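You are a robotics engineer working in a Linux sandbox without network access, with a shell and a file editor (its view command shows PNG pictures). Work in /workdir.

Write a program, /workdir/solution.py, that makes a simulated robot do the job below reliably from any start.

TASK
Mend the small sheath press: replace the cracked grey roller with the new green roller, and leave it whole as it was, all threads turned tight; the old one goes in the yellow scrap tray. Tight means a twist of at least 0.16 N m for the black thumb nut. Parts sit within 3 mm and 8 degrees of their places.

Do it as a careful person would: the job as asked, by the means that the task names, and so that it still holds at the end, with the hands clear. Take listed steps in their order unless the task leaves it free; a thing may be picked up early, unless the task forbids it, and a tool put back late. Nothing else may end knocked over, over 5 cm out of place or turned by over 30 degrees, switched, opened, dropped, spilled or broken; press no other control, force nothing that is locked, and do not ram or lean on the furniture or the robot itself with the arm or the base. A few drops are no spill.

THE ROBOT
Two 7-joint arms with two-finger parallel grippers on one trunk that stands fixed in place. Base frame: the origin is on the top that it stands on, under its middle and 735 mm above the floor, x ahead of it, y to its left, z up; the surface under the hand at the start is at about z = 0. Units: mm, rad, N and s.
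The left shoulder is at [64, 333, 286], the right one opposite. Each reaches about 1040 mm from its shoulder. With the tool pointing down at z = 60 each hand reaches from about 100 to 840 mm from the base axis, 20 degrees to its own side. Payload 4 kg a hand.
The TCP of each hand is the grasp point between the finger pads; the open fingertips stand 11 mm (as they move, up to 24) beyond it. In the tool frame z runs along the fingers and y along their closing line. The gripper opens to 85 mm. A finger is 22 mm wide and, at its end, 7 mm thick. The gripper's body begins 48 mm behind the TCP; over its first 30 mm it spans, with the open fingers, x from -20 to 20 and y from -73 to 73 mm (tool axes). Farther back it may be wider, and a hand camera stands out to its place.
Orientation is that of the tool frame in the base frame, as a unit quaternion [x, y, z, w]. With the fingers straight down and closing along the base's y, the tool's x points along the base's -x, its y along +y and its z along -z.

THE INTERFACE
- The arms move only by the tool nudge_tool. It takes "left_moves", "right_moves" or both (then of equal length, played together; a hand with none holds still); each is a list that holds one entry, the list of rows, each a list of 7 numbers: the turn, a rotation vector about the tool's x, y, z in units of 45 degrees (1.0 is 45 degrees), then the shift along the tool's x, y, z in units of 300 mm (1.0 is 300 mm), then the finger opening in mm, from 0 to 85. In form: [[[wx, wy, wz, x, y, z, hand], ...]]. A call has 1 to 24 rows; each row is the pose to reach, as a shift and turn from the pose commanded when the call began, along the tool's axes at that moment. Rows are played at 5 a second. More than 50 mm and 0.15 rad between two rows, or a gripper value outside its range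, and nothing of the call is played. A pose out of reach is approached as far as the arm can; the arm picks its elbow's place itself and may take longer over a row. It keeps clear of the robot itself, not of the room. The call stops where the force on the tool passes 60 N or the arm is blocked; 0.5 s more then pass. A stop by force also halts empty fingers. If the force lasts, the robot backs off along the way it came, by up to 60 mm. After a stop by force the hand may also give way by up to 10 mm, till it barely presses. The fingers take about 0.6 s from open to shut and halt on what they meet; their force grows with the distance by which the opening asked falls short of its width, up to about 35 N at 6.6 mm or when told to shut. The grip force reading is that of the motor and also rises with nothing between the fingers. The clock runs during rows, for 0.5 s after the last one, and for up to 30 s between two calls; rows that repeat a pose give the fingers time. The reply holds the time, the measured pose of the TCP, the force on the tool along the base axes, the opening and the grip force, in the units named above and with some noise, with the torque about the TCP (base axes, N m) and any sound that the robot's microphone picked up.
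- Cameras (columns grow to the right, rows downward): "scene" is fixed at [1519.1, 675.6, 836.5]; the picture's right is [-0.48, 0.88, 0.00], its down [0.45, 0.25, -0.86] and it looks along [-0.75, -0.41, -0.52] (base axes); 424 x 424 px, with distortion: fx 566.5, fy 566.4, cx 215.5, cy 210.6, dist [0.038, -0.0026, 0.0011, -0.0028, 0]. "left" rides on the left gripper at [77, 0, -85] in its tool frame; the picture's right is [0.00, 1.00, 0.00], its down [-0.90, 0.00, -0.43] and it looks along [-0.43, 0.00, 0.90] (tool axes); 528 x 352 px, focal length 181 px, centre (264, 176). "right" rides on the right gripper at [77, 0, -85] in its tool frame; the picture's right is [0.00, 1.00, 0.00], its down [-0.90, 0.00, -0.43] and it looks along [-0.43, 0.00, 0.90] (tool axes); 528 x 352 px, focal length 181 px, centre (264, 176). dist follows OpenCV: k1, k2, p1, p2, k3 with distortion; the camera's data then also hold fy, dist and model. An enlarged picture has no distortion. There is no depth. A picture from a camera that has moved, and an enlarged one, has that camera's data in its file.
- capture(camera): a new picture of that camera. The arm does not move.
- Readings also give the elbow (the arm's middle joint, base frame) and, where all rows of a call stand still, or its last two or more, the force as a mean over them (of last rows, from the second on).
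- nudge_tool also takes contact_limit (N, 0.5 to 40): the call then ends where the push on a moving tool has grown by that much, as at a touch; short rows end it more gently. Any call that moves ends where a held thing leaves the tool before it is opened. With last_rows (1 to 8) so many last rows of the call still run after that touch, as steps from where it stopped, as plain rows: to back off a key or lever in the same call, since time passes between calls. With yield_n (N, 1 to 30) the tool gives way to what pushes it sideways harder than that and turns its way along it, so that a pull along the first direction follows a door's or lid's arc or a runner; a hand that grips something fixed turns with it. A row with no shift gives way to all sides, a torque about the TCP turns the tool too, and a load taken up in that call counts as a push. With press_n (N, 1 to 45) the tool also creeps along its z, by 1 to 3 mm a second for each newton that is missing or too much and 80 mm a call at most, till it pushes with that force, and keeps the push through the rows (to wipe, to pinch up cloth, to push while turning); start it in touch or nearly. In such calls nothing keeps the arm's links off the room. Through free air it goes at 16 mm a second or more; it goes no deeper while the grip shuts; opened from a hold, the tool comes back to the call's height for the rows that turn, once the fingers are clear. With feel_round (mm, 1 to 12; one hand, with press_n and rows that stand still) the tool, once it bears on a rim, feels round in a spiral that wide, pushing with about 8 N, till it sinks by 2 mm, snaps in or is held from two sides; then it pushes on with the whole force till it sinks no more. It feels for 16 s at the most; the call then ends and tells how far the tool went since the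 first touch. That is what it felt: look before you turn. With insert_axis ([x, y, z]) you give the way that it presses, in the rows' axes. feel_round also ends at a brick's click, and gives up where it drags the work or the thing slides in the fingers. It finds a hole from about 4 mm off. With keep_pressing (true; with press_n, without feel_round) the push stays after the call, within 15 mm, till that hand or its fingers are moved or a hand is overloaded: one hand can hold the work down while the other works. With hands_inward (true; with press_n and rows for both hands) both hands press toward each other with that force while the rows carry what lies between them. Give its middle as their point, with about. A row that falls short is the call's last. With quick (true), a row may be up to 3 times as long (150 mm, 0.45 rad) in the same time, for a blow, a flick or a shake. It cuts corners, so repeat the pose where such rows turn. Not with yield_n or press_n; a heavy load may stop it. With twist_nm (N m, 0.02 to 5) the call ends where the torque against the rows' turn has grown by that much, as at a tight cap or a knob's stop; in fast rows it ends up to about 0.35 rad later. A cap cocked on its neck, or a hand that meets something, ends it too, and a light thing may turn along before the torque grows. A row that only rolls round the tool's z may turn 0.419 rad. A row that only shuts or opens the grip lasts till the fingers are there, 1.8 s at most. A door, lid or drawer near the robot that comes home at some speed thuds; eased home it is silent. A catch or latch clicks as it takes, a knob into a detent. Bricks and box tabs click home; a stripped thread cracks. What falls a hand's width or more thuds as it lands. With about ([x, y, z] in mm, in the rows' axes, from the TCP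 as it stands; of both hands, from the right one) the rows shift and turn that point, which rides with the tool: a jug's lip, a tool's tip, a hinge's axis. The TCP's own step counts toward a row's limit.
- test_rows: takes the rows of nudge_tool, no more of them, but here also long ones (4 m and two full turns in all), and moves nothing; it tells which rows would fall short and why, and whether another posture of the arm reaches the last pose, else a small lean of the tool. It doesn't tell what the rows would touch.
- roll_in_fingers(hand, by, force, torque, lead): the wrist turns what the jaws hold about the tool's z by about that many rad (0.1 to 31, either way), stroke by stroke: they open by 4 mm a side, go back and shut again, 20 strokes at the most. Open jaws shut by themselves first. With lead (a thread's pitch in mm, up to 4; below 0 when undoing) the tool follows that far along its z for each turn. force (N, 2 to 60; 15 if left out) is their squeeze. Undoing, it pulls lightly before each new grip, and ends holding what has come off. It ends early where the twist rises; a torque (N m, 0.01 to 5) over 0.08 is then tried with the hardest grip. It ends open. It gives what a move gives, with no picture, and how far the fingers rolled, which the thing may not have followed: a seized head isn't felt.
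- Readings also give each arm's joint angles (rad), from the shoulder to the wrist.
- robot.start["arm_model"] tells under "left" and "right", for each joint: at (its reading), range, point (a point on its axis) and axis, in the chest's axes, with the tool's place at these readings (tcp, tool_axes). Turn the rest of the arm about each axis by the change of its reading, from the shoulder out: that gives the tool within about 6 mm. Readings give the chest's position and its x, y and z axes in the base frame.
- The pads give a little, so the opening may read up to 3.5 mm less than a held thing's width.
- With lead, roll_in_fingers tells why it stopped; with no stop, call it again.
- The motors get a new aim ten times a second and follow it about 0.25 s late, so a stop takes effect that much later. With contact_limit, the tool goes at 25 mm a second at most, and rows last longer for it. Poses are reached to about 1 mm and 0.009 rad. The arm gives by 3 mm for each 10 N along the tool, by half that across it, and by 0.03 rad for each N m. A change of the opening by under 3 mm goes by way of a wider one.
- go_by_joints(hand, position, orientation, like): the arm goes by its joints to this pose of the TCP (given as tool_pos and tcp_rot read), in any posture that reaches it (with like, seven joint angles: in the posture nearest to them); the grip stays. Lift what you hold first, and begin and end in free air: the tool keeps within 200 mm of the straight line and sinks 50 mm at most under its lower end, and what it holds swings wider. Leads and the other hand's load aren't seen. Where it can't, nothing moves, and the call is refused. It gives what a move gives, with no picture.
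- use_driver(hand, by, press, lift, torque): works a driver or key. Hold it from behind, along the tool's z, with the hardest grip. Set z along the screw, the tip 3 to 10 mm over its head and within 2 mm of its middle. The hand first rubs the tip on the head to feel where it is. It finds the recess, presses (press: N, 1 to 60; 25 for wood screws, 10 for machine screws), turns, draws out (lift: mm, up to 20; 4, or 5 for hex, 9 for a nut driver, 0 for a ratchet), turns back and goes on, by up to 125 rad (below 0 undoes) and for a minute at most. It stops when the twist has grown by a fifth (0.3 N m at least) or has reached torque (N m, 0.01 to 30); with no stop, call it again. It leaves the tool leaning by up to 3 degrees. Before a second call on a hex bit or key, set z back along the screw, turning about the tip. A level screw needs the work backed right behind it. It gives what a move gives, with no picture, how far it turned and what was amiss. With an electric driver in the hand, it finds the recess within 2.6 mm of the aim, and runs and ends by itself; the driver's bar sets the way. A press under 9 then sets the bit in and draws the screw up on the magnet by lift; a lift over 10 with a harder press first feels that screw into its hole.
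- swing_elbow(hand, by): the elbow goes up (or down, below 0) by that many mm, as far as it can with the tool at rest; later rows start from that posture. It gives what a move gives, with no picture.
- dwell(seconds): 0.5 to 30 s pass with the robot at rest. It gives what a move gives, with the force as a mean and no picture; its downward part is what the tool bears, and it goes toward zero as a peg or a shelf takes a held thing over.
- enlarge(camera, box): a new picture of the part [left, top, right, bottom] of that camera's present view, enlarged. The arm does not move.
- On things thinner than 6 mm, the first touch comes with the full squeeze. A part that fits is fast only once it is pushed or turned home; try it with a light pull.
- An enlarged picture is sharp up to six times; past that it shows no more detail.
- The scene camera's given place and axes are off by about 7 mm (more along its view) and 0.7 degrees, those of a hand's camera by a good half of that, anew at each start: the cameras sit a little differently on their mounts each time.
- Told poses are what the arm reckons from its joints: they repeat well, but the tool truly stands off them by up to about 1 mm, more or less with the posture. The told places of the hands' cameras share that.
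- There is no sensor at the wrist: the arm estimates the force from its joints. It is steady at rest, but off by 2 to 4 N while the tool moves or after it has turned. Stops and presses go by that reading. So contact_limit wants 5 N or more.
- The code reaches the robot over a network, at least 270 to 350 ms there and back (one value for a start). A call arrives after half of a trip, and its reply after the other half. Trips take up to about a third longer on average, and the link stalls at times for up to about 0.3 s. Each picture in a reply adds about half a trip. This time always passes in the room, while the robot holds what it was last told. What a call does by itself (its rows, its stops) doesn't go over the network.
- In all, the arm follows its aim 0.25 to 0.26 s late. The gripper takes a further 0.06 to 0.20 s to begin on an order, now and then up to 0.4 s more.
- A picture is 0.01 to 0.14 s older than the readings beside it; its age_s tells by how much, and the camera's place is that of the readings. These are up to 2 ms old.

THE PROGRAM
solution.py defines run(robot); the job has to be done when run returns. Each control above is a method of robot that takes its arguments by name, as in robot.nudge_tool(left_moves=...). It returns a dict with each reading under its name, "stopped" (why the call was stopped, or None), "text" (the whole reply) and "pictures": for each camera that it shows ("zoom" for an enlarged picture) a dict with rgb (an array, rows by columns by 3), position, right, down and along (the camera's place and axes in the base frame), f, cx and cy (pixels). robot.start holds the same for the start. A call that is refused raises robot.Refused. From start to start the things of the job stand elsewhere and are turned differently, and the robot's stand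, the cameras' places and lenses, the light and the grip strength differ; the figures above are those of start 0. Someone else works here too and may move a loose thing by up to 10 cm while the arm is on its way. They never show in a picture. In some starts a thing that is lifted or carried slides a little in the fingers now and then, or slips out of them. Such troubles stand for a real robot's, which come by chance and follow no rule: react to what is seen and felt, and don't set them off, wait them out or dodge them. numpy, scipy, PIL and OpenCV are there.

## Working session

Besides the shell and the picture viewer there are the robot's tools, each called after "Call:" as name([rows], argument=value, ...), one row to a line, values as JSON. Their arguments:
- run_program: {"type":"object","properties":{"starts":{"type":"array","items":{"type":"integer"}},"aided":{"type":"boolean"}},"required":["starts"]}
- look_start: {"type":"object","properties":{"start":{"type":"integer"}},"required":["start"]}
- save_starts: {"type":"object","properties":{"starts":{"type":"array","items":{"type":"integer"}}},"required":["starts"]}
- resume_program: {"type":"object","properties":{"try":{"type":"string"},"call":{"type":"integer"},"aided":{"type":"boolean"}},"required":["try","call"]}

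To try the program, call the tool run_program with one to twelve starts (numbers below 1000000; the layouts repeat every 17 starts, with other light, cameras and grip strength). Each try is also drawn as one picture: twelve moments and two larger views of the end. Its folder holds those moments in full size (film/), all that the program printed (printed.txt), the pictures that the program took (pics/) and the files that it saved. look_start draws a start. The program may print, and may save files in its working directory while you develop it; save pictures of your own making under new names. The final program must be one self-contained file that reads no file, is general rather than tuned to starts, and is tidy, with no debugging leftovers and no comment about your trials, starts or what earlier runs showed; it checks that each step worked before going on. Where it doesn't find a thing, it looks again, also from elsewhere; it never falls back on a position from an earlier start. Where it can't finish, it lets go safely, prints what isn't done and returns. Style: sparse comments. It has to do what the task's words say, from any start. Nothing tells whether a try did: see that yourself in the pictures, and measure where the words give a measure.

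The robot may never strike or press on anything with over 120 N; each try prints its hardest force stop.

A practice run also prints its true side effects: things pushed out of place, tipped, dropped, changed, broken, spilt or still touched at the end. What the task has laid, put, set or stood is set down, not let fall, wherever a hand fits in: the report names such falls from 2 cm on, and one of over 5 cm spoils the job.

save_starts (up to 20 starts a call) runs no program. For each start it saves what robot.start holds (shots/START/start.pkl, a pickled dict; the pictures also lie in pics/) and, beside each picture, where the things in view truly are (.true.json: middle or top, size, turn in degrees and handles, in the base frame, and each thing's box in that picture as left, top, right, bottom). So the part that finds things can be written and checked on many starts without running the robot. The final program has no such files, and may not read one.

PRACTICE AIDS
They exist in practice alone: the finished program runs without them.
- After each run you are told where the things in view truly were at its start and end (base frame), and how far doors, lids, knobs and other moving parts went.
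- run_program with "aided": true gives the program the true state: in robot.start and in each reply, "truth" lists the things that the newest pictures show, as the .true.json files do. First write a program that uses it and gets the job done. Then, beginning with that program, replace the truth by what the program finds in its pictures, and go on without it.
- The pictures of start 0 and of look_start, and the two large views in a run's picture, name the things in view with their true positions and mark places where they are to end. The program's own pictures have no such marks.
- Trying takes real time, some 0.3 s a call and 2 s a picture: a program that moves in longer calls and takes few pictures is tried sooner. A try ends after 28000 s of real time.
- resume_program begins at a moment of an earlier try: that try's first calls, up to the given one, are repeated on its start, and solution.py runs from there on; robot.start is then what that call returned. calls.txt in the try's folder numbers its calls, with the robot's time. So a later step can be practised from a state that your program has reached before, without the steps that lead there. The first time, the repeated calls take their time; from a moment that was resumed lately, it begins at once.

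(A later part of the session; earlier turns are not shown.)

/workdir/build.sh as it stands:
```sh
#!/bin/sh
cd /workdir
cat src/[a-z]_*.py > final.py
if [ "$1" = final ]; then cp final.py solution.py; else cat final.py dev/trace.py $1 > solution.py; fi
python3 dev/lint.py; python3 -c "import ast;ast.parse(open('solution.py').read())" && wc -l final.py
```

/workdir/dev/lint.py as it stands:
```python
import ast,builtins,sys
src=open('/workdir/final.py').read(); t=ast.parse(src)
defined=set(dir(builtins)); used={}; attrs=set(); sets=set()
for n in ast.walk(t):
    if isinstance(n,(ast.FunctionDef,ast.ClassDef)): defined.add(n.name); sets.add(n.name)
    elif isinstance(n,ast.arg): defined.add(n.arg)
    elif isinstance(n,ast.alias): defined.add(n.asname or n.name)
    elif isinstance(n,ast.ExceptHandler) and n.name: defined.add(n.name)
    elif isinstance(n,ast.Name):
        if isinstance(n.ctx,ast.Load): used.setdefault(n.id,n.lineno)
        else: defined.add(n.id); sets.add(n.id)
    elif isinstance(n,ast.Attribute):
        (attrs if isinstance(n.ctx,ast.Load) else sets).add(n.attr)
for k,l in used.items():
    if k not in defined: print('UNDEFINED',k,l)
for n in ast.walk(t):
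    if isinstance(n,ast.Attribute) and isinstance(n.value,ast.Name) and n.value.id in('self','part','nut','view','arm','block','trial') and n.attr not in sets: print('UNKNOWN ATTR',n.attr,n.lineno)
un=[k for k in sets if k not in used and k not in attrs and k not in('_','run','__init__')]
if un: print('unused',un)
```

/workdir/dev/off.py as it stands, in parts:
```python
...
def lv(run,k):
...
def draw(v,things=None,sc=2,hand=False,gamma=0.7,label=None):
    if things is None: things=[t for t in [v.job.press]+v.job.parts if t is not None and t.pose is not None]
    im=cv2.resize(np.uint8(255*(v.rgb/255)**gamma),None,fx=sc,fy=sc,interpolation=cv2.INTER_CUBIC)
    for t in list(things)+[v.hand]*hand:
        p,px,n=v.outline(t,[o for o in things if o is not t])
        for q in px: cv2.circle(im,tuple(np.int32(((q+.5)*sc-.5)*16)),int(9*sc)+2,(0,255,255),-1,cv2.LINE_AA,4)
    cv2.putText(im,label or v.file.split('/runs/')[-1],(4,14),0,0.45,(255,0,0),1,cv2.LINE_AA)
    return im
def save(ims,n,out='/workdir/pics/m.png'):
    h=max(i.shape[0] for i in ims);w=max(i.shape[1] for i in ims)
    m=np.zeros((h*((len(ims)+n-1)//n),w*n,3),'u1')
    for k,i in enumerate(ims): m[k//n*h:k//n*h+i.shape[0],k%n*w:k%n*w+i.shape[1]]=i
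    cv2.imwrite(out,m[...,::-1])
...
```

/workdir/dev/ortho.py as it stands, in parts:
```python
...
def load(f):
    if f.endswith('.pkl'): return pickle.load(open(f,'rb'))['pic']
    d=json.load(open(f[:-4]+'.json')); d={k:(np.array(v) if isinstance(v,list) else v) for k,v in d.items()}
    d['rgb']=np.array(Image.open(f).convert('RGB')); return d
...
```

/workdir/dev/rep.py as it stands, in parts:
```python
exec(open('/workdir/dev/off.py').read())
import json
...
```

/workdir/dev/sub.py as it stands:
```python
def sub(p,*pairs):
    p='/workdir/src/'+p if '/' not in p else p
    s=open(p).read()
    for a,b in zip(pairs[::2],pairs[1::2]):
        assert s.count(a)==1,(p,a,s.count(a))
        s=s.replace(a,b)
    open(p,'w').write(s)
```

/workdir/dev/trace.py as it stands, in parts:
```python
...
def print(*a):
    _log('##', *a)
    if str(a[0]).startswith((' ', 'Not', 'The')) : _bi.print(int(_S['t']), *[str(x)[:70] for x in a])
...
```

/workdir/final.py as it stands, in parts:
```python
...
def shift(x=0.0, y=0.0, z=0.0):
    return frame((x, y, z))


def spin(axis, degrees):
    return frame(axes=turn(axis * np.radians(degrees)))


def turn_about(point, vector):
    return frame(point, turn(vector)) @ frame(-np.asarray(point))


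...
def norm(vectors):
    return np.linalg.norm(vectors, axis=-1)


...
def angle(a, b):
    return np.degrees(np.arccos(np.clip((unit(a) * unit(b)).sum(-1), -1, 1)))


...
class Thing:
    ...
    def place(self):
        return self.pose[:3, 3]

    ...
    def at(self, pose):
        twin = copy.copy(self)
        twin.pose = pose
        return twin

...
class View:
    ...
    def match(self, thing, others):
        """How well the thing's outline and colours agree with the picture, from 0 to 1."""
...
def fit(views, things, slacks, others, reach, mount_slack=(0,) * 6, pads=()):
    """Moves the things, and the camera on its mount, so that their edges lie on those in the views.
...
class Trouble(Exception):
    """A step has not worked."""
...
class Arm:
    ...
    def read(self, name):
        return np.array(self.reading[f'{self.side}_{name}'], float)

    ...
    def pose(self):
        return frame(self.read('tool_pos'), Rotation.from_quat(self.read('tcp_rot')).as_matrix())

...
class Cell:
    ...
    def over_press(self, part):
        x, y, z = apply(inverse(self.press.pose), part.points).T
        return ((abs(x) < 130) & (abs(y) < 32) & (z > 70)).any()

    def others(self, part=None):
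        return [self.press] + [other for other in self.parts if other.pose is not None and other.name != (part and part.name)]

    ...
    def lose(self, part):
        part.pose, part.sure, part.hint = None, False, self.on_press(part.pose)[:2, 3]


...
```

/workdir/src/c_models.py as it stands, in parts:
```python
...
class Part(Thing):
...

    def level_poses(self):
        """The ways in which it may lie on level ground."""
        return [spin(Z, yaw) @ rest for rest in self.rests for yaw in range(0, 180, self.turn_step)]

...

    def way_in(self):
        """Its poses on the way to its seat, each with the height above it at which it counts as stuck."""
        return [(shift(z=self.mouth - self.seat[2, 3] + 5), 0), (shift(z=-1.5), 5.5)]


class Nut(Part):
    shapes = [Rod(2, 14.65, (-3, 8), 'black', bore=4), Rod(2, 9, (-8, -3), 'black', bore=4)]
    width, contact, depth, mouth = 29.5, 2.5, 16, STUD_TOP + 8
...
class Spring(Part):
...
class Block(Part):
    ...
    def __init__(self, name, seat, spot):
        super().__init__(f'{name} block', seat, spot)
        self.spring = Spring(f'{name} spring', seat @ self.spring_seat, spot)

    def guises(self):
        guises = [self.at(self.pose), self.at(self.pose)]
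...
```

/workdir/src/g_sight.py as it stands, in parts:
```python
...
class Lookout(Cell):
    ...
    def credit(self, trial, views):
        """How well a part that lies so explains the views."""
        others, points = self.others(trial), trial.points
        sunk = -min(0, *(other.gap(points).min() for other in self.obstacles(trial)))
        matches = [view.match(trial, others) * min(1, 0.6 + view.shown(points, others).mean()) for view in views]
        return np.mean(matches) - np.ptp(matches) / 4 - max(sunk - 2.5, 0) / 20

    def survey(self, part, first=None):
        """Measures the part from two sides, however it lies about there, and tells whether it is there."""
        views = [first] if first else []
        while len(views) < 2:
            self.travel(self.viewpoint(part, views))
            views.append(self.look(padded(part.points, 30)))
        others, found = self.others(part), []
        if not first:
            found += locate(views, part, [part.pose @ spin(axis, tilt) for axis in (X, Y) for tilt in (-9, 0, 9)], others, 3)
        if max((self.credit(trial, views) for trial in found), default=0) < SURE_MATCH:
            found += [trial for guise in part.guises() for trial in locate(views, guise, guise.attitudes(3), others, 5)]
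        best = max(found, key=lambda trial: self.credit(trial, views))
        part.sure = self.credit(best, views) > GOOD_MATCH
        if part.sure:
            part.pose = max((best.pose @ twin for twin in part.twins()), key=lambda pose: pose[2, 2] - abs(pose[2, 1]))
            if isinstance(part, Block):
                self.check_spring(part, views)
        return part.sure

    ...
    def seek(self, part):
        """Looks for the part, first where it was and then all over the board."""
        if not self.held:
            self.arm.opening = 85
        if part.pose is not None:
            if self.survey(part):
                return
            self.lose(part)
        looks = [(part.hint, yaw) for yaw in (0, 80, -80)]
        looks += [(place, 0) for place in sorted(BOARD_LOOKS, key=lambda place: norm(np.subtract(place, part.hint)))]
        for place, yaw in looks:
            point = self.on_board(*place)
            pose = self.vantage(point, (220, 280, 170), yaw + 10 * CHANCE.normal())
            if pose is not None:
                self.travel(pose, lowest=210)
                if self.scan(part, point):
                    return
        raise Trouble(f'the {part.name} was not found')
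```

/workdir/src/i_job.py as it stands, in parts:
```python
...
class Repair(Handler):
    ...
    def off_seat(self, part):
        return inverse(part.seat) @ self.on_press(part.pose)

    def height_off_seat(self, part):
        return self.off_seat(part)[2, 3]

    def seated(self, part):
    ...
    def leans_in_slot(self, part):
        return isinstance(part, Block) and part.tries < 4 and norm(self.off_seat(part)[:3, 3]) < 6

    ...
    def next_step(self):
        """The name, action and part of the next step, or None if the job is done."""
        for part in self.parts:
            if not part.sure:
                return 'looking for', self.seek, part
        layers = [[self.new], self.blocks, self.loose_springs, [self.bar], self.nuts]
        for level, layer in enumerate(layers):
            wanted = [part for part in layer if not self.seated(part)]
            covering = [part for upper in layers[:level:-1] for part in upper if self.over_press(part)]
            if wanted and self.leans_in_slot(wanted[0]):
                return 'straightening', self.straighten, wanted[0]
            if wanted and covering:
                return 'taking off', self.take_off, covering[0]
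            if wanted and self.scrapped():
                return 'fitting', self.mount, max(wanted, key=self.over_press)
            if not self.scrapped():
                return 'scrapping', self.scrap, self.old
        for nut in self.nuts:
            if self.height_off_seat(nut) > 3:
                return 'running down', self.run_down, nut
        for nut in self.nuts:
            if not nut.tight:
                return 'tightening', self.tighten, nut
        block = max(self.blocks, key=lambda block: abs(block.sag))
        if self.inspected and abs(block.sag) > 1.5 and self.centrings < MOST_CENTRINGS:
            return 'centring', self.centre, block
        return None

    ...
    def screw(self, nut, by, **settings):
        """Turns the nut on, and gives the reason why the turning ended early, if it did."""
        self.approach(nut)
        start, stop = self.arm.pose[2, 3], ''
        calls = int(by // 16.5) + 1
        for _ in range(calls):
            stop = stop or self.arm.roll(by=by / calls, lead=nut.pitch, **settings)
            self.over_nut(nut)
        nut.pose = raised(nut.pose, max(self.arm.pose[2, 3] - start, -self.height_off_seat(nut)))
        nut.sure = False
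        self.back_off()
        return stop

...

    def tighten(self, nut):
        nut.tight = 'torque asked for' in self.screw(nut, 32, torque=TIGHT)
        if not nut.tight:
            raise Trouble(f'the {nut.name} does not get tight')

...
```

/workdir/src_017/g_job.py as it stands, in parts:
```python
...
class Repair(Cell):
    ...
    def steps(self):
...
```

```bash
cd /workdir; grep -a -E '##|survey.*(block|bar)|hold.*bar|CONTACT' runs/034_start110/log.txt | cut -c1-200 | head -90
```

```text
    0.0 ## fitting the top bar
  853.3 hold 8 top bar 0.73 [-22.2   0.2 -21.4  -0.1   0.1  -0.1] true [694.0, 334.0, 52.0] 180.0 tilt 0 (0) err [-0.1  0.3 -0.3]
  857.5 hold 11 top bar 0.89 [-22.2   0.3 -19.2   0.2   1.1  -0.2] true [580.0, 179.0, 206.0] -180.0 tilt 0 (1) err [-0.5  0.2  1.7]
  865.8   17 nudge 9 {'contact_limit': 9} [602.3 178.6 196.5  -0.3  -0.8   0.1] F [0.2, 0.4, 0.5] w 26.1 q [ 0.3 -0.   0.   1.2 -0.3] CONTACT
  867.4   18 nudge 4 {'contact_limit': 9} [602.2 178.7 196.5  -0.3  -1.   -0.2] F [-0.2, -1.7, -1.6] w 26.1 q [ 0.2 -0.   0.   1.2 -0.3] CONTACT
  872.4 ## looking for the top bar
  878.5 survey 25 top bar True [0.86]  [580.  178.8 175.   -0.4  -0.1  -0.7] true [581.0, 179.0, 175.0] 180.0 tilt 0 (1) err [-1.  -0.2 -0. ] 3.1
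  878.5 ## looking for the near block
  890.4 survey 30 near block True [0.72, 0.68, 0.46]  [502.6 180.  119.4   0.2 -11.2   1.4] true [499.0, 179.0, 140.0] -180.0 tilt 12 (11) err [-0.5  0.4  0.2] 8.4
  890.4 ## looking for the far block
  912.6 survey 36 far block True [0.75, 0.7, 0.56]  [655.9 180.9 119.4   0.6  11.7   2.8] true [661.0, 180.0, 140.0] -180.0 tilt 12 (12) err [-0.8 -0.1  0.1] 9.1
  912.6 ## straightening the near block
  948.8 survey 51 near block True [0.81, 0.8, 0.73]  [502.1 178.3 117.7   0.4   0.1   0.6] true [502.0, 178.0, 138.0] -180.0 tilt 0 (1) err [0.1 0.1 0.9] 1.1
  948.8 ## looking for the top bar
  957.1 survey 55 top bar True [0.86]  [580.  178.9 175.4  -0.4  -0.1  -0.9] true [581.0, 179.0, 175.0] 180.0 tilt 0 (1) err [-1.  -0.1  0.4] 3.9
  957.1 ## straightening the far block
  988.8 survey 70 far block True [0.8]  [656.8 179.  119.1  -0.2  -0.2  -0.7] true [657.0, 180.0, 138.0] -180.0 tilt 2 (1) err [-0.3 -0.8  2.3] 1.0
  988.8 ## looking for the top bar
  997.1 survey 74 top bar True [0.86]  [580.2 178.9 175.5  -0.4  -0.   -0.8] true [581.0, 179.0, 175.0] 180.0 tilt 0 (1) err [-0.8 -0.1  0.5] 2.4
  997.1 ## fitting the top bar
 1011.2 hold 82 top bar 0.89 [-21.6   0.1 -19.6   0.1   1.1  -0. ] true [580.0, 179.0, 205.0] 180.0 tilt 0 (1) err [-0.1  0.5  1.9]
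 1013.3 hold 85 top bar 0.9 [-21.5   0.1 -19.5   0.1   1.1  -0. ] true [579.0, 178.0, 204.0] -180.0 tilt 1 (0) err [-0.5  0.7  2.1]
 1021.6   91 nudge 9 {'contact_limit': 9} [600.6 178.5 196.7  -0.3  -0.7   0.1] F [-2.3, 0.5, -0.8] w 26.1 q [ 0.3 -0.   0.   1.2 -0.3] CONTACT
 1023.5   92 nudge 4 {'contact_limit': 9} [601.2 178.6 191.   -0.3  -0.8   0.1] F [-1.3, -2.1, -0.7] w 26.1 q [ 0.3 -0.   0.   1.2 -0.3] CONTACT
 1024.8   93 nudge 2 {'contact_limit': 9} [601.2 178.5 190.8  -0.3  -0.9   0.1] F [1.3, 0.7, -2.8] w 26.1 q [ 0.3 -0.   0.   1.2 -0.3] CONTACT
 1029.5 ## looking for the top bar
 1036.4 survey 100 top bar True [0.67, 0.66]  [580.1 179.2 170.3  -0.2   1.5  -1.4] true [580.0, 179.0, 170.0] 180.0 tilt 1 (2) err [0.1 0.2 0.3] 10.1
 1036.4 ## looking for the near block
 1060.1 survey 106 near block True [0.75, 0.48, 0.46]  [502.7 178.6 120.2   0.3 -11.5   0.3] true [499.0, 178.0, 140.0] -180.0 tilt 12 (11) err [-0.5  0.5  1. ] 7.3
 1060.1 ## looking for the far block
 1076.2 survey 111 far block True [0.81, 0.74]  [656.9 178.6 118.4  -0.5   0.1   0.8] true [657.0, 178.0, 139.0] -180.0 tilt 1 (1) err [-0.1  0.3  0.6] 1.1
 1076.2 ## straightening the near block
 1105.0 survey 126 near block True [0.71, 0.6, 0.58]  [502.7 179.9 120.    0.  -11.7   1.5] true [499.0, 179.0, 140.0] -180.0 tilt 12 (12) err [-0.5  0.3  0.7] 8.1
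 1105.0 ## looking for the top bar
 1120.5 survey 130 top bar True [0.86]  [578.6 179.5 170.2   0.    1.1  -0.9] true [579.0, 180.0, 170.0] -180.0 tilt 1 (1) err [-0.4 -0.5  0.2] 3.5
 1120.5 ## straightening the near block
 1151.1 survey 145 near block True [0.79, 0.78]  [501.2 178.8 118.2   0.6   0.5   1.1] true [502.0, 178.0, 138.0] -180.0 tilt 1 (1) err [-0.6  0.4  1.4] 1.2
 1151.1 ## looking for the top bar
 1159.5 survey 149 top bar True [0.86]  [578.6 178.1 168.3   0.1   0.2   0.1] true [579.0, 178.0, 168.0] -180.0 tilt 1 (0) err [-0.4  0.1  0.3] 2.8
 1159.5 ## fitting the near nut
 1195.5 ## looking for the near nut
 1203.1 ## fitting the far nut
 1238.6 ## looking for the far nut
 1246.2 ## running down the near nut
 1414.7 ## looking for the near block
 1424.3 survey 220 near block True [0.67, 0.55, 0.52]  [502.8 178.5 119.3   0.3 -13.2   1.6] true [499.0, 178.0, 139.0] -180.0 tilt 14 (13) err [-1.  -0.2  0.9] 5.9
 1424.3 ## looking for the far block
 1443.8 survey 226 far block True [0.81, 0.46]  [658.  178.6 118.2   0.3  -0.4   0.6] true [658.0, 178.0, 139.0] -180.0 tilt 0 (1) err [-0.1  0.4  0.4] 0.8
 1443.8 ## straightening the near block
 1471.6 survey 241 near block True [0.72, 0.51, 0.37]  [502.9 177.9 118.4   0.2 -12.5   0.1] true [499.0, 178.0, 140.0] -180.0 tilt 13 (12) err [-0.7 -0.2 -0.9] 5.8
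 1471.6 ## looking for the top bar
 1486.3 survey 246 top bar True [0.7]  [579.  178.1 173.    0.   -1.7  -1.7] true [580.0, 178.0, 173.0] -180.0 tilt 2 (2) err [-1.   0.1 -0. ] 7.3
 1486.3 ## straightening the near block
 1520.4 survey 261 near block True [0.74, 0.5, 0.46]  [502.8 178.2 119.2   0.2 -12.    1.2] true [499.0, 178.0, 140.0] -180.0 tilt 13 (12) err [-0.6 -0.3 -0.1] 5.3
 1520.4 ## looking for the top bar
 1535.3 survey 265 top bar True [0.71, 0.7, 0.68]  [579.2 178.6 173.9   0.1  -1.6   7. ] true [580.0, 178.0, 173.0] -180.0 tilt 2 (7) err [-0.8  0.6  0.9] 8.7
 1535.3 ## straightening the near block
 1571.5 survey 280 near block False [0.48, 0.45, 0.36]  [498.8 177.6 118.4   0.1   0.9  -0.1] true [499.0, 178.0, 140.0] -180.0 tilt 13 (1) err [ 0.1 -0.3 -0.4] 5.0
 1603.0 survey 296 near block False [0.43, 0.26, 0.25]  [340.4  58.3  31.6  97.8  86.6  17.9] true [499.0, 178.0, 140.0] -180.0 tilt 13 (87) err [-154.9  -98.9 -107.2] 4.5
 1632.5 survey 312 near block False [0.03, -0.02, -0.03]  [653.8 121.2  18.6  90.   -2.6 -89.6] true [658.0, 178.0, 139.0] -180.0 tilt 0 (90) err [ -25.4  -56.8 -120.3] 5.1
 1652.4 survey 321 near block False [0.27, -0.02, -0.03]  [243.1 264.4   9.   90.5   9.   -0.4] true [499.0, 178.0, 140.0] -180.0 tilt 13 (9) err [-256.1   89.7 -110. ] 4.8
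 1658.7 survey 323 near block False [0.11, 0.1, 0.09]  [284.5 265.4   7.6  85.3   7.2  -2.5] true [499.0, 178.0, 140.0] -180.0 tilt 13 (8) err [-215.2   90.1 -111.4] 5.9
 1666.0 survey 325 near block False [0.29, 0.25, 0.24]  [300.8 265.5   3.7  89.    3.4   0.1] true [499.0, 178.0, 140.0] -180.0 tilt 13 (3) err [-198.2   88.7 -115.1] 5.3
 1709.8 survey 348 near block False [0.21, 0.18, 0.17]  [466.  407.9   6.9 148.2 -88.7   5.9] true [499.0, 178.0, 140.0] -180.0 tilt 13 (89) err [ -13.9  220.6 -132.6] 5.8
 1732.0 ##   the near block was not found
 1742.0 ## looking for the top bar
 1750.1 survey 367 top bar True [0.73, 0.72, 0.69]  [579.3 178.7 173.6   0.   -1.5   7. ] true [580.0, 178.0, 173.0] -180.0 tilt 2 (7) err [-0.7  0.7  0.6] 8.1
 1750.1 ## looking for the near block
 1811.0 survey 398 near block False [0.3, 0.29, 0.28]  [304.3 268.9  11.4  90.7   2.8  -0.6] true [499.0, 178.0, 140.0] -180.0 tilt 13 (3) err [-194.9   91.9 -107.5] 7.0
 1832.0 survey 407 near block False [0.38, 0.37, 0.29]  [256.1 265.6   9.3  90.2   5.3  -0.2] true [499.0, 178.0, 140.0] -180.0 tilt 13 (5) err [-243.    89.6 -109.6] 4.9
 1838.6 survey 409 near block False [0.34, 0.33, 0.28]  [318.5 265.4   8.   91.    5.    1.2] true [499.0, 178.0, 140.0] -180.0 tilt 13 (5) err [-180.1   89.2 -110.9] 4.7
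 1844.7 survey 411 near block False [0.35, 0.27, 0.26]  [297.2 265.4   9.9  90.6   5.5   0.5] true [499.0, 178.0, 140.0] -180.0 tilt 13 (5) err [-201.6   89.4 -109. ] 4.6
 1877.3 survey 427 near block False [0.25, 0.22, 0.13]  [552.1 121.7   3.1  89.8  -0.4  -2. ] true [499.0, 178.0, 140.0] -180.0 tilt 13 (2) err [  52.3  -56.5 -115.7] 4.9
 1884.1 survey 429 near block False [0.17, 0.14, 0.1]  [633.1 121.6  20.1  90.1  -0.7  92.8] true [658.0, 178.0, 139.0] -180.0 tilt 0 (93) err [  -3.7  -56.4 -119.9] 6.9
 1918.5 ##   the near block was not found
 1930.5 ## looking for the near block
 1989.9 survey 481 near block False [0.19, 0.18, 0.17]  [654.6 121.4  18.9  90.2  -1.9 -93.4] true [658.0, 178.0, 139.0] -180.0 tilt 0 (93) err [ -24.6  -56.6 -121.4] 7.9
 2014.4 survey 490 near block False [-0.03, -0.11, -0.22]  [289.9 265.    6.   91.4   4.9   0.2] true [499.0, 178.0, 140.0] -180.0 tilt 13 (5) err [-209.    88.9 -112.9] 6.7
 2022.5 survey 492 near block False [0.35, 0.33, 0.32]  [332.2 265.9   3.7  89.9   2.5   1.4] true [499.0, 178.0, 140.0] -180.0 tilt 13 (3) err [-166.3   88.8 -115.1] 7.6
 2046.6 survey 501 near block False [0.27, 0.26, 0.17]  [266.4  67.6  26.9  90.5   0.   88.5] true [499.0, 178.0, 140.0] -180.0 tilt 13 (88) err [-211.4 -110.3 -112.5] 6.2
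 2073.6 survey 511 near block False [0.19, 0.16, 0.12]  [588.4 121.9   4.6  89.3  -3.    0.9] true [658.0, 178.0, 139.0] -180.0 tilt 0 (3) err [ -69.3  -57.2 -113.2] 8.3
 2098.5 survey 520 near block False [0.2, 0.19, 0.16]  [499.9 406.5 -10.5  -4.2   3.4   4.2] true [499.0, 178.0, 140.0] -180.0 tilt 13 (5) err [   2.1  226.8 -129.4] 9.4
 2124.4 ##   the near block was not found
 2137.0 ## looking for the near nut
 2145.4 ## looking for the far nut
 2154.5 ## looking for the top bar
 2162.9 survey 547 top bar True [0.72, 0.7]  [579.1 178.4 173.6   0.   -1.5   6.2] true [580.0, 178.0, 173.0] -180.0 tilt 2 (6) err [-0.9  0.4  0.6] 10.2
 2162.9 ## looking for the near block
 2245.7 survey 585 near block False [0.36, 0.33, 0.32]  [334.6 266.    7.9  91.3   0.8   1.6] true [499.0, 178.0, 140.0] -180.0 tilt 13 (2) err [-163.9   88.3 -110.9] 8.5
 2298.2 survey 608 near block False [0.21, 0.18, 0.17]  [461.4 413.1   7.5 -24.5 -88.9 178.9] true [499.0, 178.0, 140.0] -180.0 tilt 13 (91) err [ -18.5  226.  -132.9] 8.2
```

```bash
cd /workdir; awk '$1>3230' runs/034_start110/log.txt | grep -a -E '## [^l]|survey.*block True' | cut -c1-175 | head -60; cat > /tmp/g.py <<'E'
exec(open('/workdir/dev/off.py').read())
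ks=sorted(int(f[-8:-4]) for f in glob.glob('/workdir/runs/034_*/v*.pkl'))
ims=[]
for k in (280,261,220):
    for kk in ks[ks.index(k)-1:ks.index(k)+1]:
        v=lv('034',kk); b=v.part['near block']
        b.pose=v.job.press.pose@b.seat@shift(2,0,2)@spin(Y,-13)
        print(kk,v.match(b,v.job.others(b)))
        ims.append(draw(v,[b,v.job.bar,v.job.press],sc=1.1))
save(ims,2)
E
python3 /tmp/g.py
```

```text
 3232.0 ##   the near block was not found
 3430.6 survey 1124 near block True [0.66, 0.39, 0.35]  [503.9 179.1 120.4 175.   11.1  -3.6] true [499.0, 178.0, 140.0] -180.0 tilt 13 (12) err [0.7 0.1 1.2] 5.6
 3450.2 survey 1130 far block True [0.81, 0.8]  [658.3 180.  117.7   0.2  -0.5   3.4] true [658.0, 178.0, 139.0] -180.0 tilt 0 (3) err [ 0.1  0.7 -0.1] 1.2
 3484.0 ## straightening the near block
 3518.4 survey 1158 near block True [0.75, 0.5, 0.49]  [503.1 178.6 119.5   0.1 -12.    1.3] true [499.0, 178.0, 140.0] -180.0 tilt 13 (12) err [-0.3  0.1  0.3] 6.6
 3534.6 ## taking off the near nut
 3755.7 ## taking off the far nut
 3793.6 ## taking off the top bar
 3802.7 ##   the fingers missed the top bar
 3814.2 ## taking off the top bar
 3843.7 ## fitting the near block
 3876.9 survey 1262 near block True [0.8, 0.79, 0.77]  [500.8 178.9 118.1   0.7   0.8   3.2] true [502.0, 178.0, 138.0] -180.0 tilt 3 (3) err [-0.8 -0.3  1.3] 1.0
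 3876.9 ## fitting the top bar
 3925.9 survey 1292 near block True [0.76, 0.75, 0.74]  [503.  180.  119.3  -0.1 -11.1   2.1] true [499.0, 179.0, 140.0] -180.0 tilt 12 (11) err [-0.1  0.2  0.1] 6.0
 3940.9 survey 1297 far block True [0.73, 0.48, 0.47]  [655.9 179.2 120.4 179.9 -13.3  -0.3] true [661.0, 179.0, 140.0] -180.0 tilt 12 (13) err [-0.2  0.1  1.1] 6.6
 3940.9 ## straightening the near block
 3974.9 survey 1312 near block True [0.76, 0.74, 0.61]  [502.2 178.7 118.    0.9  -0.1   1.1] true [502.0, 178.0, 138.0] -180.0 tilt 1 (1) err [0.2 0.3 1.2] 5.7
 3988.2 ## straightening the far block
 4023.3 survey 1331 far block True [0.81, 0.8, 0.75]  [657.8 178.6 117.7   0.3  -0.2  -1. ] true [658.0, 179.0, 138.0] -180.0 tilt 1 (1) err [-0.3 -0.   0.9] 1.1
 4031.8 ## fitting the near nut
 4080.0 ## fitting the far nut
 4121.6 ## running down the near nut
 4307.9 survey 1407 near block True [0.78, 0.75]  [501.8 178.6 118.    0.9   0.2  -4.2] true [502.0, 180.0, 138.0] -180.0 tilt 3 (4) err [-0.2  0.1  1.1] 1.2
 4322.8 survey 1413 far block True [0.82, 0.81]  [657.6 178.8 117.7  -0.   -0.3  -3.9] true [658.0, 180.0, 138.0] -180.0 tilt 3 (4) err [-0.6  0.2  0.8] 1.1
 4322.8 ## running down the far nut
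 4511.9 survey 1434 near block True [0.78]  [502.  178.2 117.4   0.3   0.2  -3.8] true [502.0, 180.0, 138.0] -180.0 tilt 2 (4) err [ 0.1 -0.4  0.5] 1.1
 4526.8 survey 1440 far block True [0.8, 0.79]  [657.5 179.  118.2  -0.6  -0.1  -3.1] true [658.0, 180.0, 138.0] -180.0 tilt 2 (3) err [-0.5  0.1  1.4] 1.8
 4526.8 ## tightening the near nut
 4567.4 ## tightening the far nut
 4648.8 survey 1484 near block True [0.78, 0.72, 0.5]  [501.6 178.8 117.8   0.7   0.6  -2.5] true [502.0, 180.0, 138.0] -180.0 tilt 2 (3) err [-0.2 -0.2  1. ] 8.6
 4671.1 survey 1490 far block True [0.81]  [657.5 181.6 117.1   0.1  -0.2   3.1] true [658.0, 180.0, 138.0] -180.0 tilt 2 (3) err [-0.6  0.5  0.3] 0.9
 4707.4 ## centring the near block
 4739.3 survey 1518 near block True [0.78, 0.77, 0.74]  [501.2 178.4 118.    0.2   0.6  -1.6] true [502.0, 179.0, 138.0] -180.0 tilt 1 (2) err [-0.6 -0.1  1.2] 7.5
 4770.1 survey 1528 far block True [0.82, 0.8, 0.55]  [656.7 179.9 118.   -0.1   0.1  -0.6] true [657.0, 180.0, 138.0] -180.0 tilt 1 (1) err [-0.3  0.1  1.2] 0.9
 4770.1 ## centring the far block
 4797.3 survey 1543 far block True [0.83, 0.8, 0.74]  [657.5 178.9 118.2  -0.   -0.1   0.1] true [658.0, 179.0, 139.0] -180.0 tilt 1 (0) err [-0.6 -0.1  0.4] 1.1
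 4816.8 survey 1552 near block True [0.78, 0.77, 0.41]  [502.2 178.9 117.4   0.2   0.2  -0.4] true [502.0, 179.0, 139.0] -180.0 tilt 1 (0) err [ 0.3  0.  -0.4] 7.0
 4816.8 ## centring the near block
 4850.3 survey 1567 near block True [0.78, 0.77, 0.73]  [501.6 177.4 117.6  -0.    0.5  -2.6] true [502.0, 178.0, 139.0] 180.0 tilt 1 (3) err [-0.2  0.4 -0.2] 1.1
 4876.2 survey 1576 far block True [0.82, 0.81, 0.48]  [657.1 179.3 118.1  -0.5  -0.2  -0.1] true [658.0, 180.0, 139.0] 180.0 tilt 1 (0) err [-1.  -0.7  0.3] 1.1
 4876.2 ## centring the far block
 4903.7 survey 1591 far block True [0.83, 0.82]  [657.3 178.5 118.9   0.3  -0.2  -0.6] true [658.0, 179.0, 139.0] -180.0 tilt 0 (1) err [-0.7 -0.2  1.1] 0.9
 4922.9 survey 1600 near block True [0.77, 0.75, 0.72]  [501.4 178.1 118.5   0.7   0.3  -0.5] true [502.0, 178.0, 139.0] 180.0 tilt 0 (1) err [-0.5  0.3  0.7] 7.3
 4931.4 ## The press is mended.
277 0.6949564804203164
280 0.7697910836172177
258 0.6241698593539319
261 0.6958126000212151
217 0.551498948576055
220 0.6800895381236165
```

View /workdir/pics/m.png

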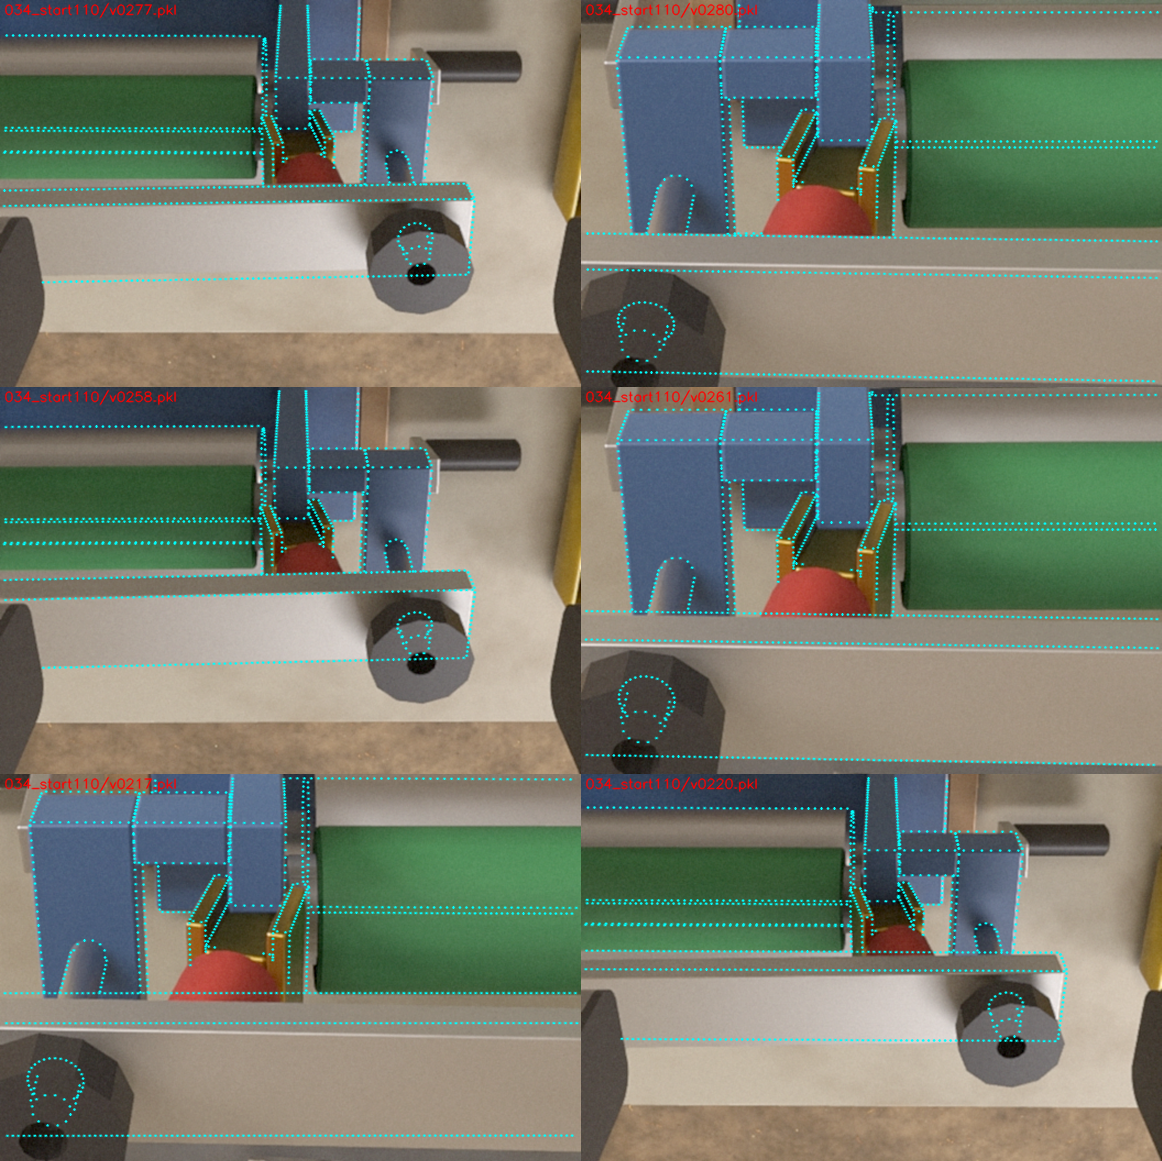

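```bash
cd /workdir; cat > /tmp/g.py <<'E'
import pickle,glob,re,sys
import numpy as np
def series(run):
    T={}; step=''; steps={}
    for l in open(run+'/log.txt',errors='ignore'):
        w=l.split()
        if len(w)>1 and w[1]=='##':
            if w[2]!='looking': step=' '.join(w[2:])
        elif len(w)>2 and w[1].isdigit():
            for d in (0,1,2,3): T[int(w[1])+d]=float(w[0]); steps[int(w[1])+d]=step
    out=[]
    for f in sorted(glob.glob(run+'/v*.pkl')):
        k=int(f[-8:-4]); tr=pickle.load(open(f,'rb'))['truth']
        g=lambda n,x: next((t for t in tr if n in t['name'] and 'centre' in t and abs(t['centre'][0]-x)<10 and abs(t['centre'][1]-178)<6 and 100<t['centre'][2]<143),None)
        out.append((T.get(k,0),steps.get(k,''),g('block',502),g('block',658),g('green',580)))
    return out
for run in sorted(glob.glob('runs/022_*'))+glob.glob('runs/034_*'):
    S=series(run); print(run)
    for i,out in ((2,-1),(3,1)):
        last=None; rx=None
        for s in S:
            if s[4]: rx=s[4]['centre'][0]
            b=s[i]
            if not b or rx is None: continue
            up=b['tilt']<9
            if last and last[0] and not up: print(f"   {'near' if i==2 else 'far '} jump {last[1]:.0f}-{s[0]:.0f} was x{last[2]} roller {last[3]}->{rx} | {last[4]} -> {s[1]}")
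            last=(up,s[0],b['centre'][0],rx,s[1])
E
python3 /tmp/g.py
```

```text
runs/022_start10
   near jump 768-786 was x502.0 roller 581.0->580.0 | fitting the far block -> fitting the far block
   far  jump 786-790 was x658.0 roller 580.0->580.0 | fitting the far block -> fitting the far block
runs/022_start11
   near jump 756-774 was x503.0 roller 581.0->581.0 | fitting the far block -> fitting the far block
runs/022_start12
runs/022_start13
runs/022_start14
   near jump 766-783 was x503.0 roller 581.0->580.0 | fitting the far block -> fitting the far block
runs/022_start15
   near jump 777-795 was x502.0 roller 581.0->580.0 | fitting the far block -> fitting the far block
runs/022_start16
   far  jump 1106-1274 was x658.0 roller 580.0->581.0 | running down the near nut -> running down the near nut
runs/022_start2
runs/022_start4
   near jump 842-856 was x503.0 roller 580.0->580.0 | fitting the top bar -> fitting the top bar
   far  jump 842-856 was x658.0 roller 580.0->580.0 | fitting the top bar -> fitting the top bar
runs/022_start8
   near jump 841-859 was x503.0 roller 581.0->580.0 | fitting the far block -> fitting the far block
   far  jump 1112-1304 was x658.0 roller 580.0->581.0 | running down the near nut -> running down the near nut
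runs/034_start110
   near jump 845-853 was x502.0 roller 580.0->580.0 | fitting the top bar -> fitting the top bar
   near jump 964-982 was x502.0 roller 580.0->579.0 | straightening the far block -> straightening the far block
   near jump 1251-1411 was x502.0 roller 580.0->581.0 | running down the near nut -> running down the near nut
   near jump 3894-3910 was x502.0 roller 580.0->580.0 | fitting the top bar -> fitting the top bar
   far  jump 845-853 was x658.0 roller 580.0->580.0 | fitting the top bar -> fitting the top bar
   far  jump 3882-3890 was x657.0 roller 579.0->580.0 | fitting the top bar -> fitting the top bar
```

```bash
cd /workdir; python3 - <<'E'
exec(open('dev/sub.py').read())
sub('c_models.py',
'''
    def way_in(self):
        """It may come to rest high on a leaning block."""
        return [super().way_in()[0], (shift(z=-1.5), 11)]
''', '',
'''    def level_poses(self):
''', '''    def usual_poses(self):
        """Poses on the press that are always worth trying."""
        return []

    def level_poses(self):
''',
'''    def way_in(self):
        """It comes down leaning, hooks its lower flange round the post, and so gets its foot past the roller's shoulder."""
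        out = np.sign(self.seat[0, 3])
        lean = turn_about(5 * Z, -out * np.radians(8) * Y)
        steps = ((-1.5, 17, 0), (-1.5, 4.5, 4.5), (1.5, 4, 3), (1, 1.5, 1.7))
        return [(shift(x * out, 0, z) @ lean, stuck) for x, z, stuck in steps] + [(shift(0.5 * out, 0, -1), 5)]
''', '''    def usual_poses(self):
        """It stands on its seat, or is tipped outward with its foot on the roller's shoulder."""
        return [self.seat, self.seat @ shift(-2 * self.out, 0, 2) @ spin(Y, 13 * self.out)]

    def way_in(self):
        """It comes down leaning, hooks its lower flange round the post, and so gets its foot past the roller's shoulder."""
        lean = turn_about(5 * Z, -self.out * np.radians(8) * Y)
        steps = ((-1.5, 17, 0), (-1.5, 4.5, 4.5), (1.5, 4, 3), (1, 1.5, 1.7))
        return [(shift(x * self.out, 0, z) @ lean, stuck) for x, z, stuck in steps] + [(shift(0.5 * self.out, 0, -1), 5)]
''',
"""        self.spring = Spring(f'{name} spring', seat @ self.spring_seat, spot)
""", """        self.spring = Spring(f'{name} spring', seat @ self.spring_seat, spot)
        self.out = np.sign(seat[0, 3])
""")
sub('g_sight.py',
"""        others, found = self.others(part), []
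""", """        others, found = self.others(part), [part.at(self.press.pose @ pose) for pose in part.usual_poses()]
        for trial in found:
            fit(views, [trial], [(1.5, 1.5, 1, 4, 2, 2)], others, 2)
""",
'''        """Looks for the part, first where it was and then all over the board."""
''', '''        """Looks for the part where it was, then in its seat if it was near that, and then all over the board."""
''',
"""        if part.pose is not None:
            if self.survey(part):
                return
            self.lose(part)
""", """        for in_seat in (False, True):
            if in_seat and part.seat is not None and norm(part.seat[:2, 3] - part.hint) < 30:
                part.pose = self.press.pose @ part.seat
            if part.pose is not None:
                if self.survey(part):
                    return
                self.lose(part)
""")
sub('i_job.py',
"""            if wanted and self.leans_in_slot(wanted[0]):
                return 'straightening', self.straighten, wanted[0]
""", """            if wanted and self.leans_in_slot(wanted[0]):
                nut = self.nuts[self.blocks.index(wanted[0])]
                if nut.threaded and self.height_off_seat(nut) < 4.5:
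                    return 'easing', self.ease, nut
                return 'straightening', self.straighten, wanted[0]
""",
'''"""Turns the nut on, and gives''', '''"""Turns the nut on or back, and gives''',
"calls = int(by // 16.5) + 1", "calls = int(abs(by) // 16.5) + 1",
"by=by / calls, lead=nut.pitch,", "by=by / calls, lead=np.copysign(nut.pitch, by),",
"""    def tighten(self, nut):
""", '''    def ease(self, nut):
        """Turns the nut back far enough to free the block beside it."""
        height, nut.tight = self.height_off_seat(nut), False
        self.screw(nut, 2 * np.pi * (height - 5.7) / nut.pitch, force=30)
        self.seek(nut)
        if self.height_off_seat(nut) < height + 0.5:
            raise Trouble(f'the {nut.name} does not turn back')

    def tighten(self, nut):
''')
E
cat > /tmp/g.py <<'E'
exec(open('/workdir/dev/off.py').read())
import glob as G
def load(run,k):
    old=G.glob; G.glob=lambda p:[f'{run}/v{k:04d}.pkl']
    try: return lv('',k)
    finally: G.glob=old
def one(a):
    run,k0,k,name=a
    vs=[load(run,k0),load(run,k)]; j=vs[1].job; b=vs[1].part[name]
    if b.pose is None or not j.over_press(b): return None
    it=iter(vs); j.look=lambda *a:next(it); j.travel=lambda *a:None; j.viewpoint=lambda *a:None
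    ok=j.survey(b)
    T=[t for t in vs[1].d['truth'] if 'block' in t['name']]
    t=min(T,key=lambda t:abs(t['centre'][0]-b.place[0])) if T else None
    return run[-11:],k,name,ok,round(j.credit(b,vs),2),j.seated(b),t and t['tilt'],round(angle(b.pose[:3,2],Z)),j.off_seat(b)[:3,3]
jobs=[]
for run in sorted(glob.glob('/workdir/runs/034_*'))+sorted(glob.glob('/workdir/runs/022_start[48]')):
    L=[l.split() for l in open(run+'/log.txt',errors='ignore') if ' survey ' in l and 'block' in l]
    ks=sorted(int(f[-8:-4]) for f in glob.glob(run+'/v*.pkl'))
    jobs+=[(run,ks[ks.index(int(l[2]))-1],int(l[2]),l[3]+' block') for l in L if l[5]=='True' or l[2]=='280']
from multiprocessing import Pool
import os
print(len(jobs),os.cpu_count())
with Pool(4) as p: R=[r for r in p.map(one,jobs) if r]
for r in R:
    if not r[3] or r[4]<0.7 or r[6] is not None and r[5]!=(r[6]<9) or r[1]==280: print(*r)
print(len(R),np.mean([r[4] for r in R]))
E
time OMP_NUM_THREADS=1 timeout 550 python3 /tmp/g.py
```

```text
66 2
34_start110 220 near block True 0.67 False 14 13 [ 1.54 -0.08  2.01]
34_start110 280 near block True 0.74 False 13 12 [ 1.66 -0.46  1.98]
34_start110 1124 near block False -0.15 False 13 90 [11.26 10.29 19.68]
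/022_start8 416 far block True 0.67 False 13 13 [-1.59  0.72  2.99]
/022_start8 431 far block True 0.68 False 11 11 [-1.31  0.47  3.23]
66 0.7866666666666666
real	2m3.573s
user	3m58.307s
sys	0m1.018s
```

```bash
cd /workdir; head -3 runs/034_start110/calls.txt; grep -E ' 14[2-4][0-9]\.[0-9] s' runs/034_start110/calls.txt; (timeout 280 python3 -u dev/mock.py 0 3 0.14 | grep -a -v '^    \|looking' | tail -40)
```

```text
1 3.0 s nudge_tool
2 11.7 s go_by_joints
3 13.1 s nudge_tool
486 1423.1 s nudge_tool
487 1424.3 s nudge_tool
488 1424.6 s enlarge
489 1435.7 s nudge_tool
490 1436.9 s nudge_tool
491 1437.2 s enlarge
492 1442.6 s nudge_tool
493 1443.8 s nudge_tool
494 1444.1 s enlarge
495 1448.2 s nudge_tool
496 1448.5 s enlarge
497 1449.7 s nudge_tool
  the grey roller has slipped out
scrapping the grey roller
fitting the green roller
fitting the near block
fitting the far block
fitting the top bar
fitting the near nut
fitting the far nut
tightening the near nut
tightening the far nut
The press is mended.
RESULT 1 True ['grey roller'] 251 6
green [ 806.7  171.3   32.  -123.3    0.     0. ] tray [228.5 223.8  12.    0.    0.    0. ]
taking off the near nut
taking off the far nut
taking off the top bar
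taking off the near block
taking off the far block
scrapping the grey roller
   DROP grey roller [-203.8   15.2   19.9   75.6    0.     0. ]
  the grey roller has slipped out
scrapping the grey roller
fitting the green roller
fitting the near block
fitting the far block
   DROP far block [-37.4 126.6  11.3  92.8 -90.    0. ]
   DROP far spring [-106.1  167.2   11.2  169.2   90.     0. ]
  the far block has slipped out
fitting the far block
fitting the far block
fitting the far block
fitting the far spring
fitting the far spring
fitting the top bar
fitting the near nut
fitting the far nut
tightening the near nut
tightening the far nut
The press is mended.
RESULT 2 True ['grey roller', 'far block', 'far spring'] 324 12
```

```bash
cd /workdir; python3 mkresume.py 034_start110 226; echo "MOST_TROUBLES=3; MOST_STEPS=60" >> dev/resume.py; ./build.sh dev/resume.py
```

```text
1692 final.py
```

Call:
resume_program(try="034_start110", call=494, aided=true)

```text
start 110: the program ran to its end; ended at 2947 s after 397 calls; force stops 0; side effects: none; picture: runs/035_start110/film.png
truly, at the start (base frame, mm): green roller middle [900.0, 227.0, 32.0], turned -143.0 degrees; brass bearing block middle [658.0, 178.0, 138.0], turned 180.0 degrees; red rubber spring middle [657.0, 177.0, 153.0], turned 180.0 degrees; brass bearing block middle [502.0, 178.0, 138.0], turned -180.0 degrees; red rubber spring middle [503.0, 177.0, 153.0], turned 179.0 degrees; top bar middle [580.0, 178.0, 168.0], turned 180.0 degrees; black thumb nut middle [695.0, 179.0, 182.0], turned -180.0 degrees; black thumb nut middle [465.0, 179.0, 182.0], turned -180.0 degrees; cracked grey roller middle [580.0, 179.0, 108.0], turned -180.0 degrees; mangle scrap top [265.0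, 169.0, 16.0], turned 180.0 degrees; sheath press leaflet middle [701.0, -100.0, 133.0], turned 176.0 degrees; yellow scrap tray middle [265.0, 168.0, 27.0], turned 180.0 degrees; small sheath press crank middle [567.0, 178.0, 66.0], turned to 0.7 degrees (shut 0.0, open 360.0); small sheath press middle [580.0, 191.0, 98.0], turned -180.0 degrees; repair work board middle [565.0, 211.0, 17.0], turned -180.0 degrees
truly, at the end (base frame, mm): green roller middle [580.0, 178.0, 108.0], turned 180.0 degrees; brass bearing block middle [658.0, 179.0, 139.0], turned -180.0 degrees; red rubber spring middle [658.0, 179.0, 154.0], turned 162.0 degrees; brass bearing block middle [502.0, 178.0, 139.0], turned 180.0 degrees; red rubber spring middle [503.0, 179.0, 154.0], turned 139.0 degrees; top bar middle [581.0, 178.0, 169.0], turned -180.0 degrees; black thumb nut middle [695.0, 179.0, 182.0], turned 139.0 degrees; black thumb nut middle [465.0, 179.0, 182.0], turned 43.0 degrees; cracked grey roller middle [264.0, 162.0, 36.0], turned -90.0 degrees; mangle scrap top [265.0, 168.0, 16.0], turned -180.0 degrees; small sheath press crank middle [566.0, 177.0, 67.0], turned to -307.6 degrees (shut 0.0, open 360.0); small sheath press middle [580.0, 191.0, 98.0], turned -180.0 degrees; sheath press leaflet middle [701.0, -100.0, 133.0], turned 176.0 degrees; repair work board middle [565.0, 211.0, 17.0], turned 180.0 degrees
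truly, parts that move: small sheath press crank turns from 0 (shut) to 360 (open) degrees: 0.7 at the start, -406.2 to 0.7 on the way, -307.6 at the end
2946 The press is mended.
```

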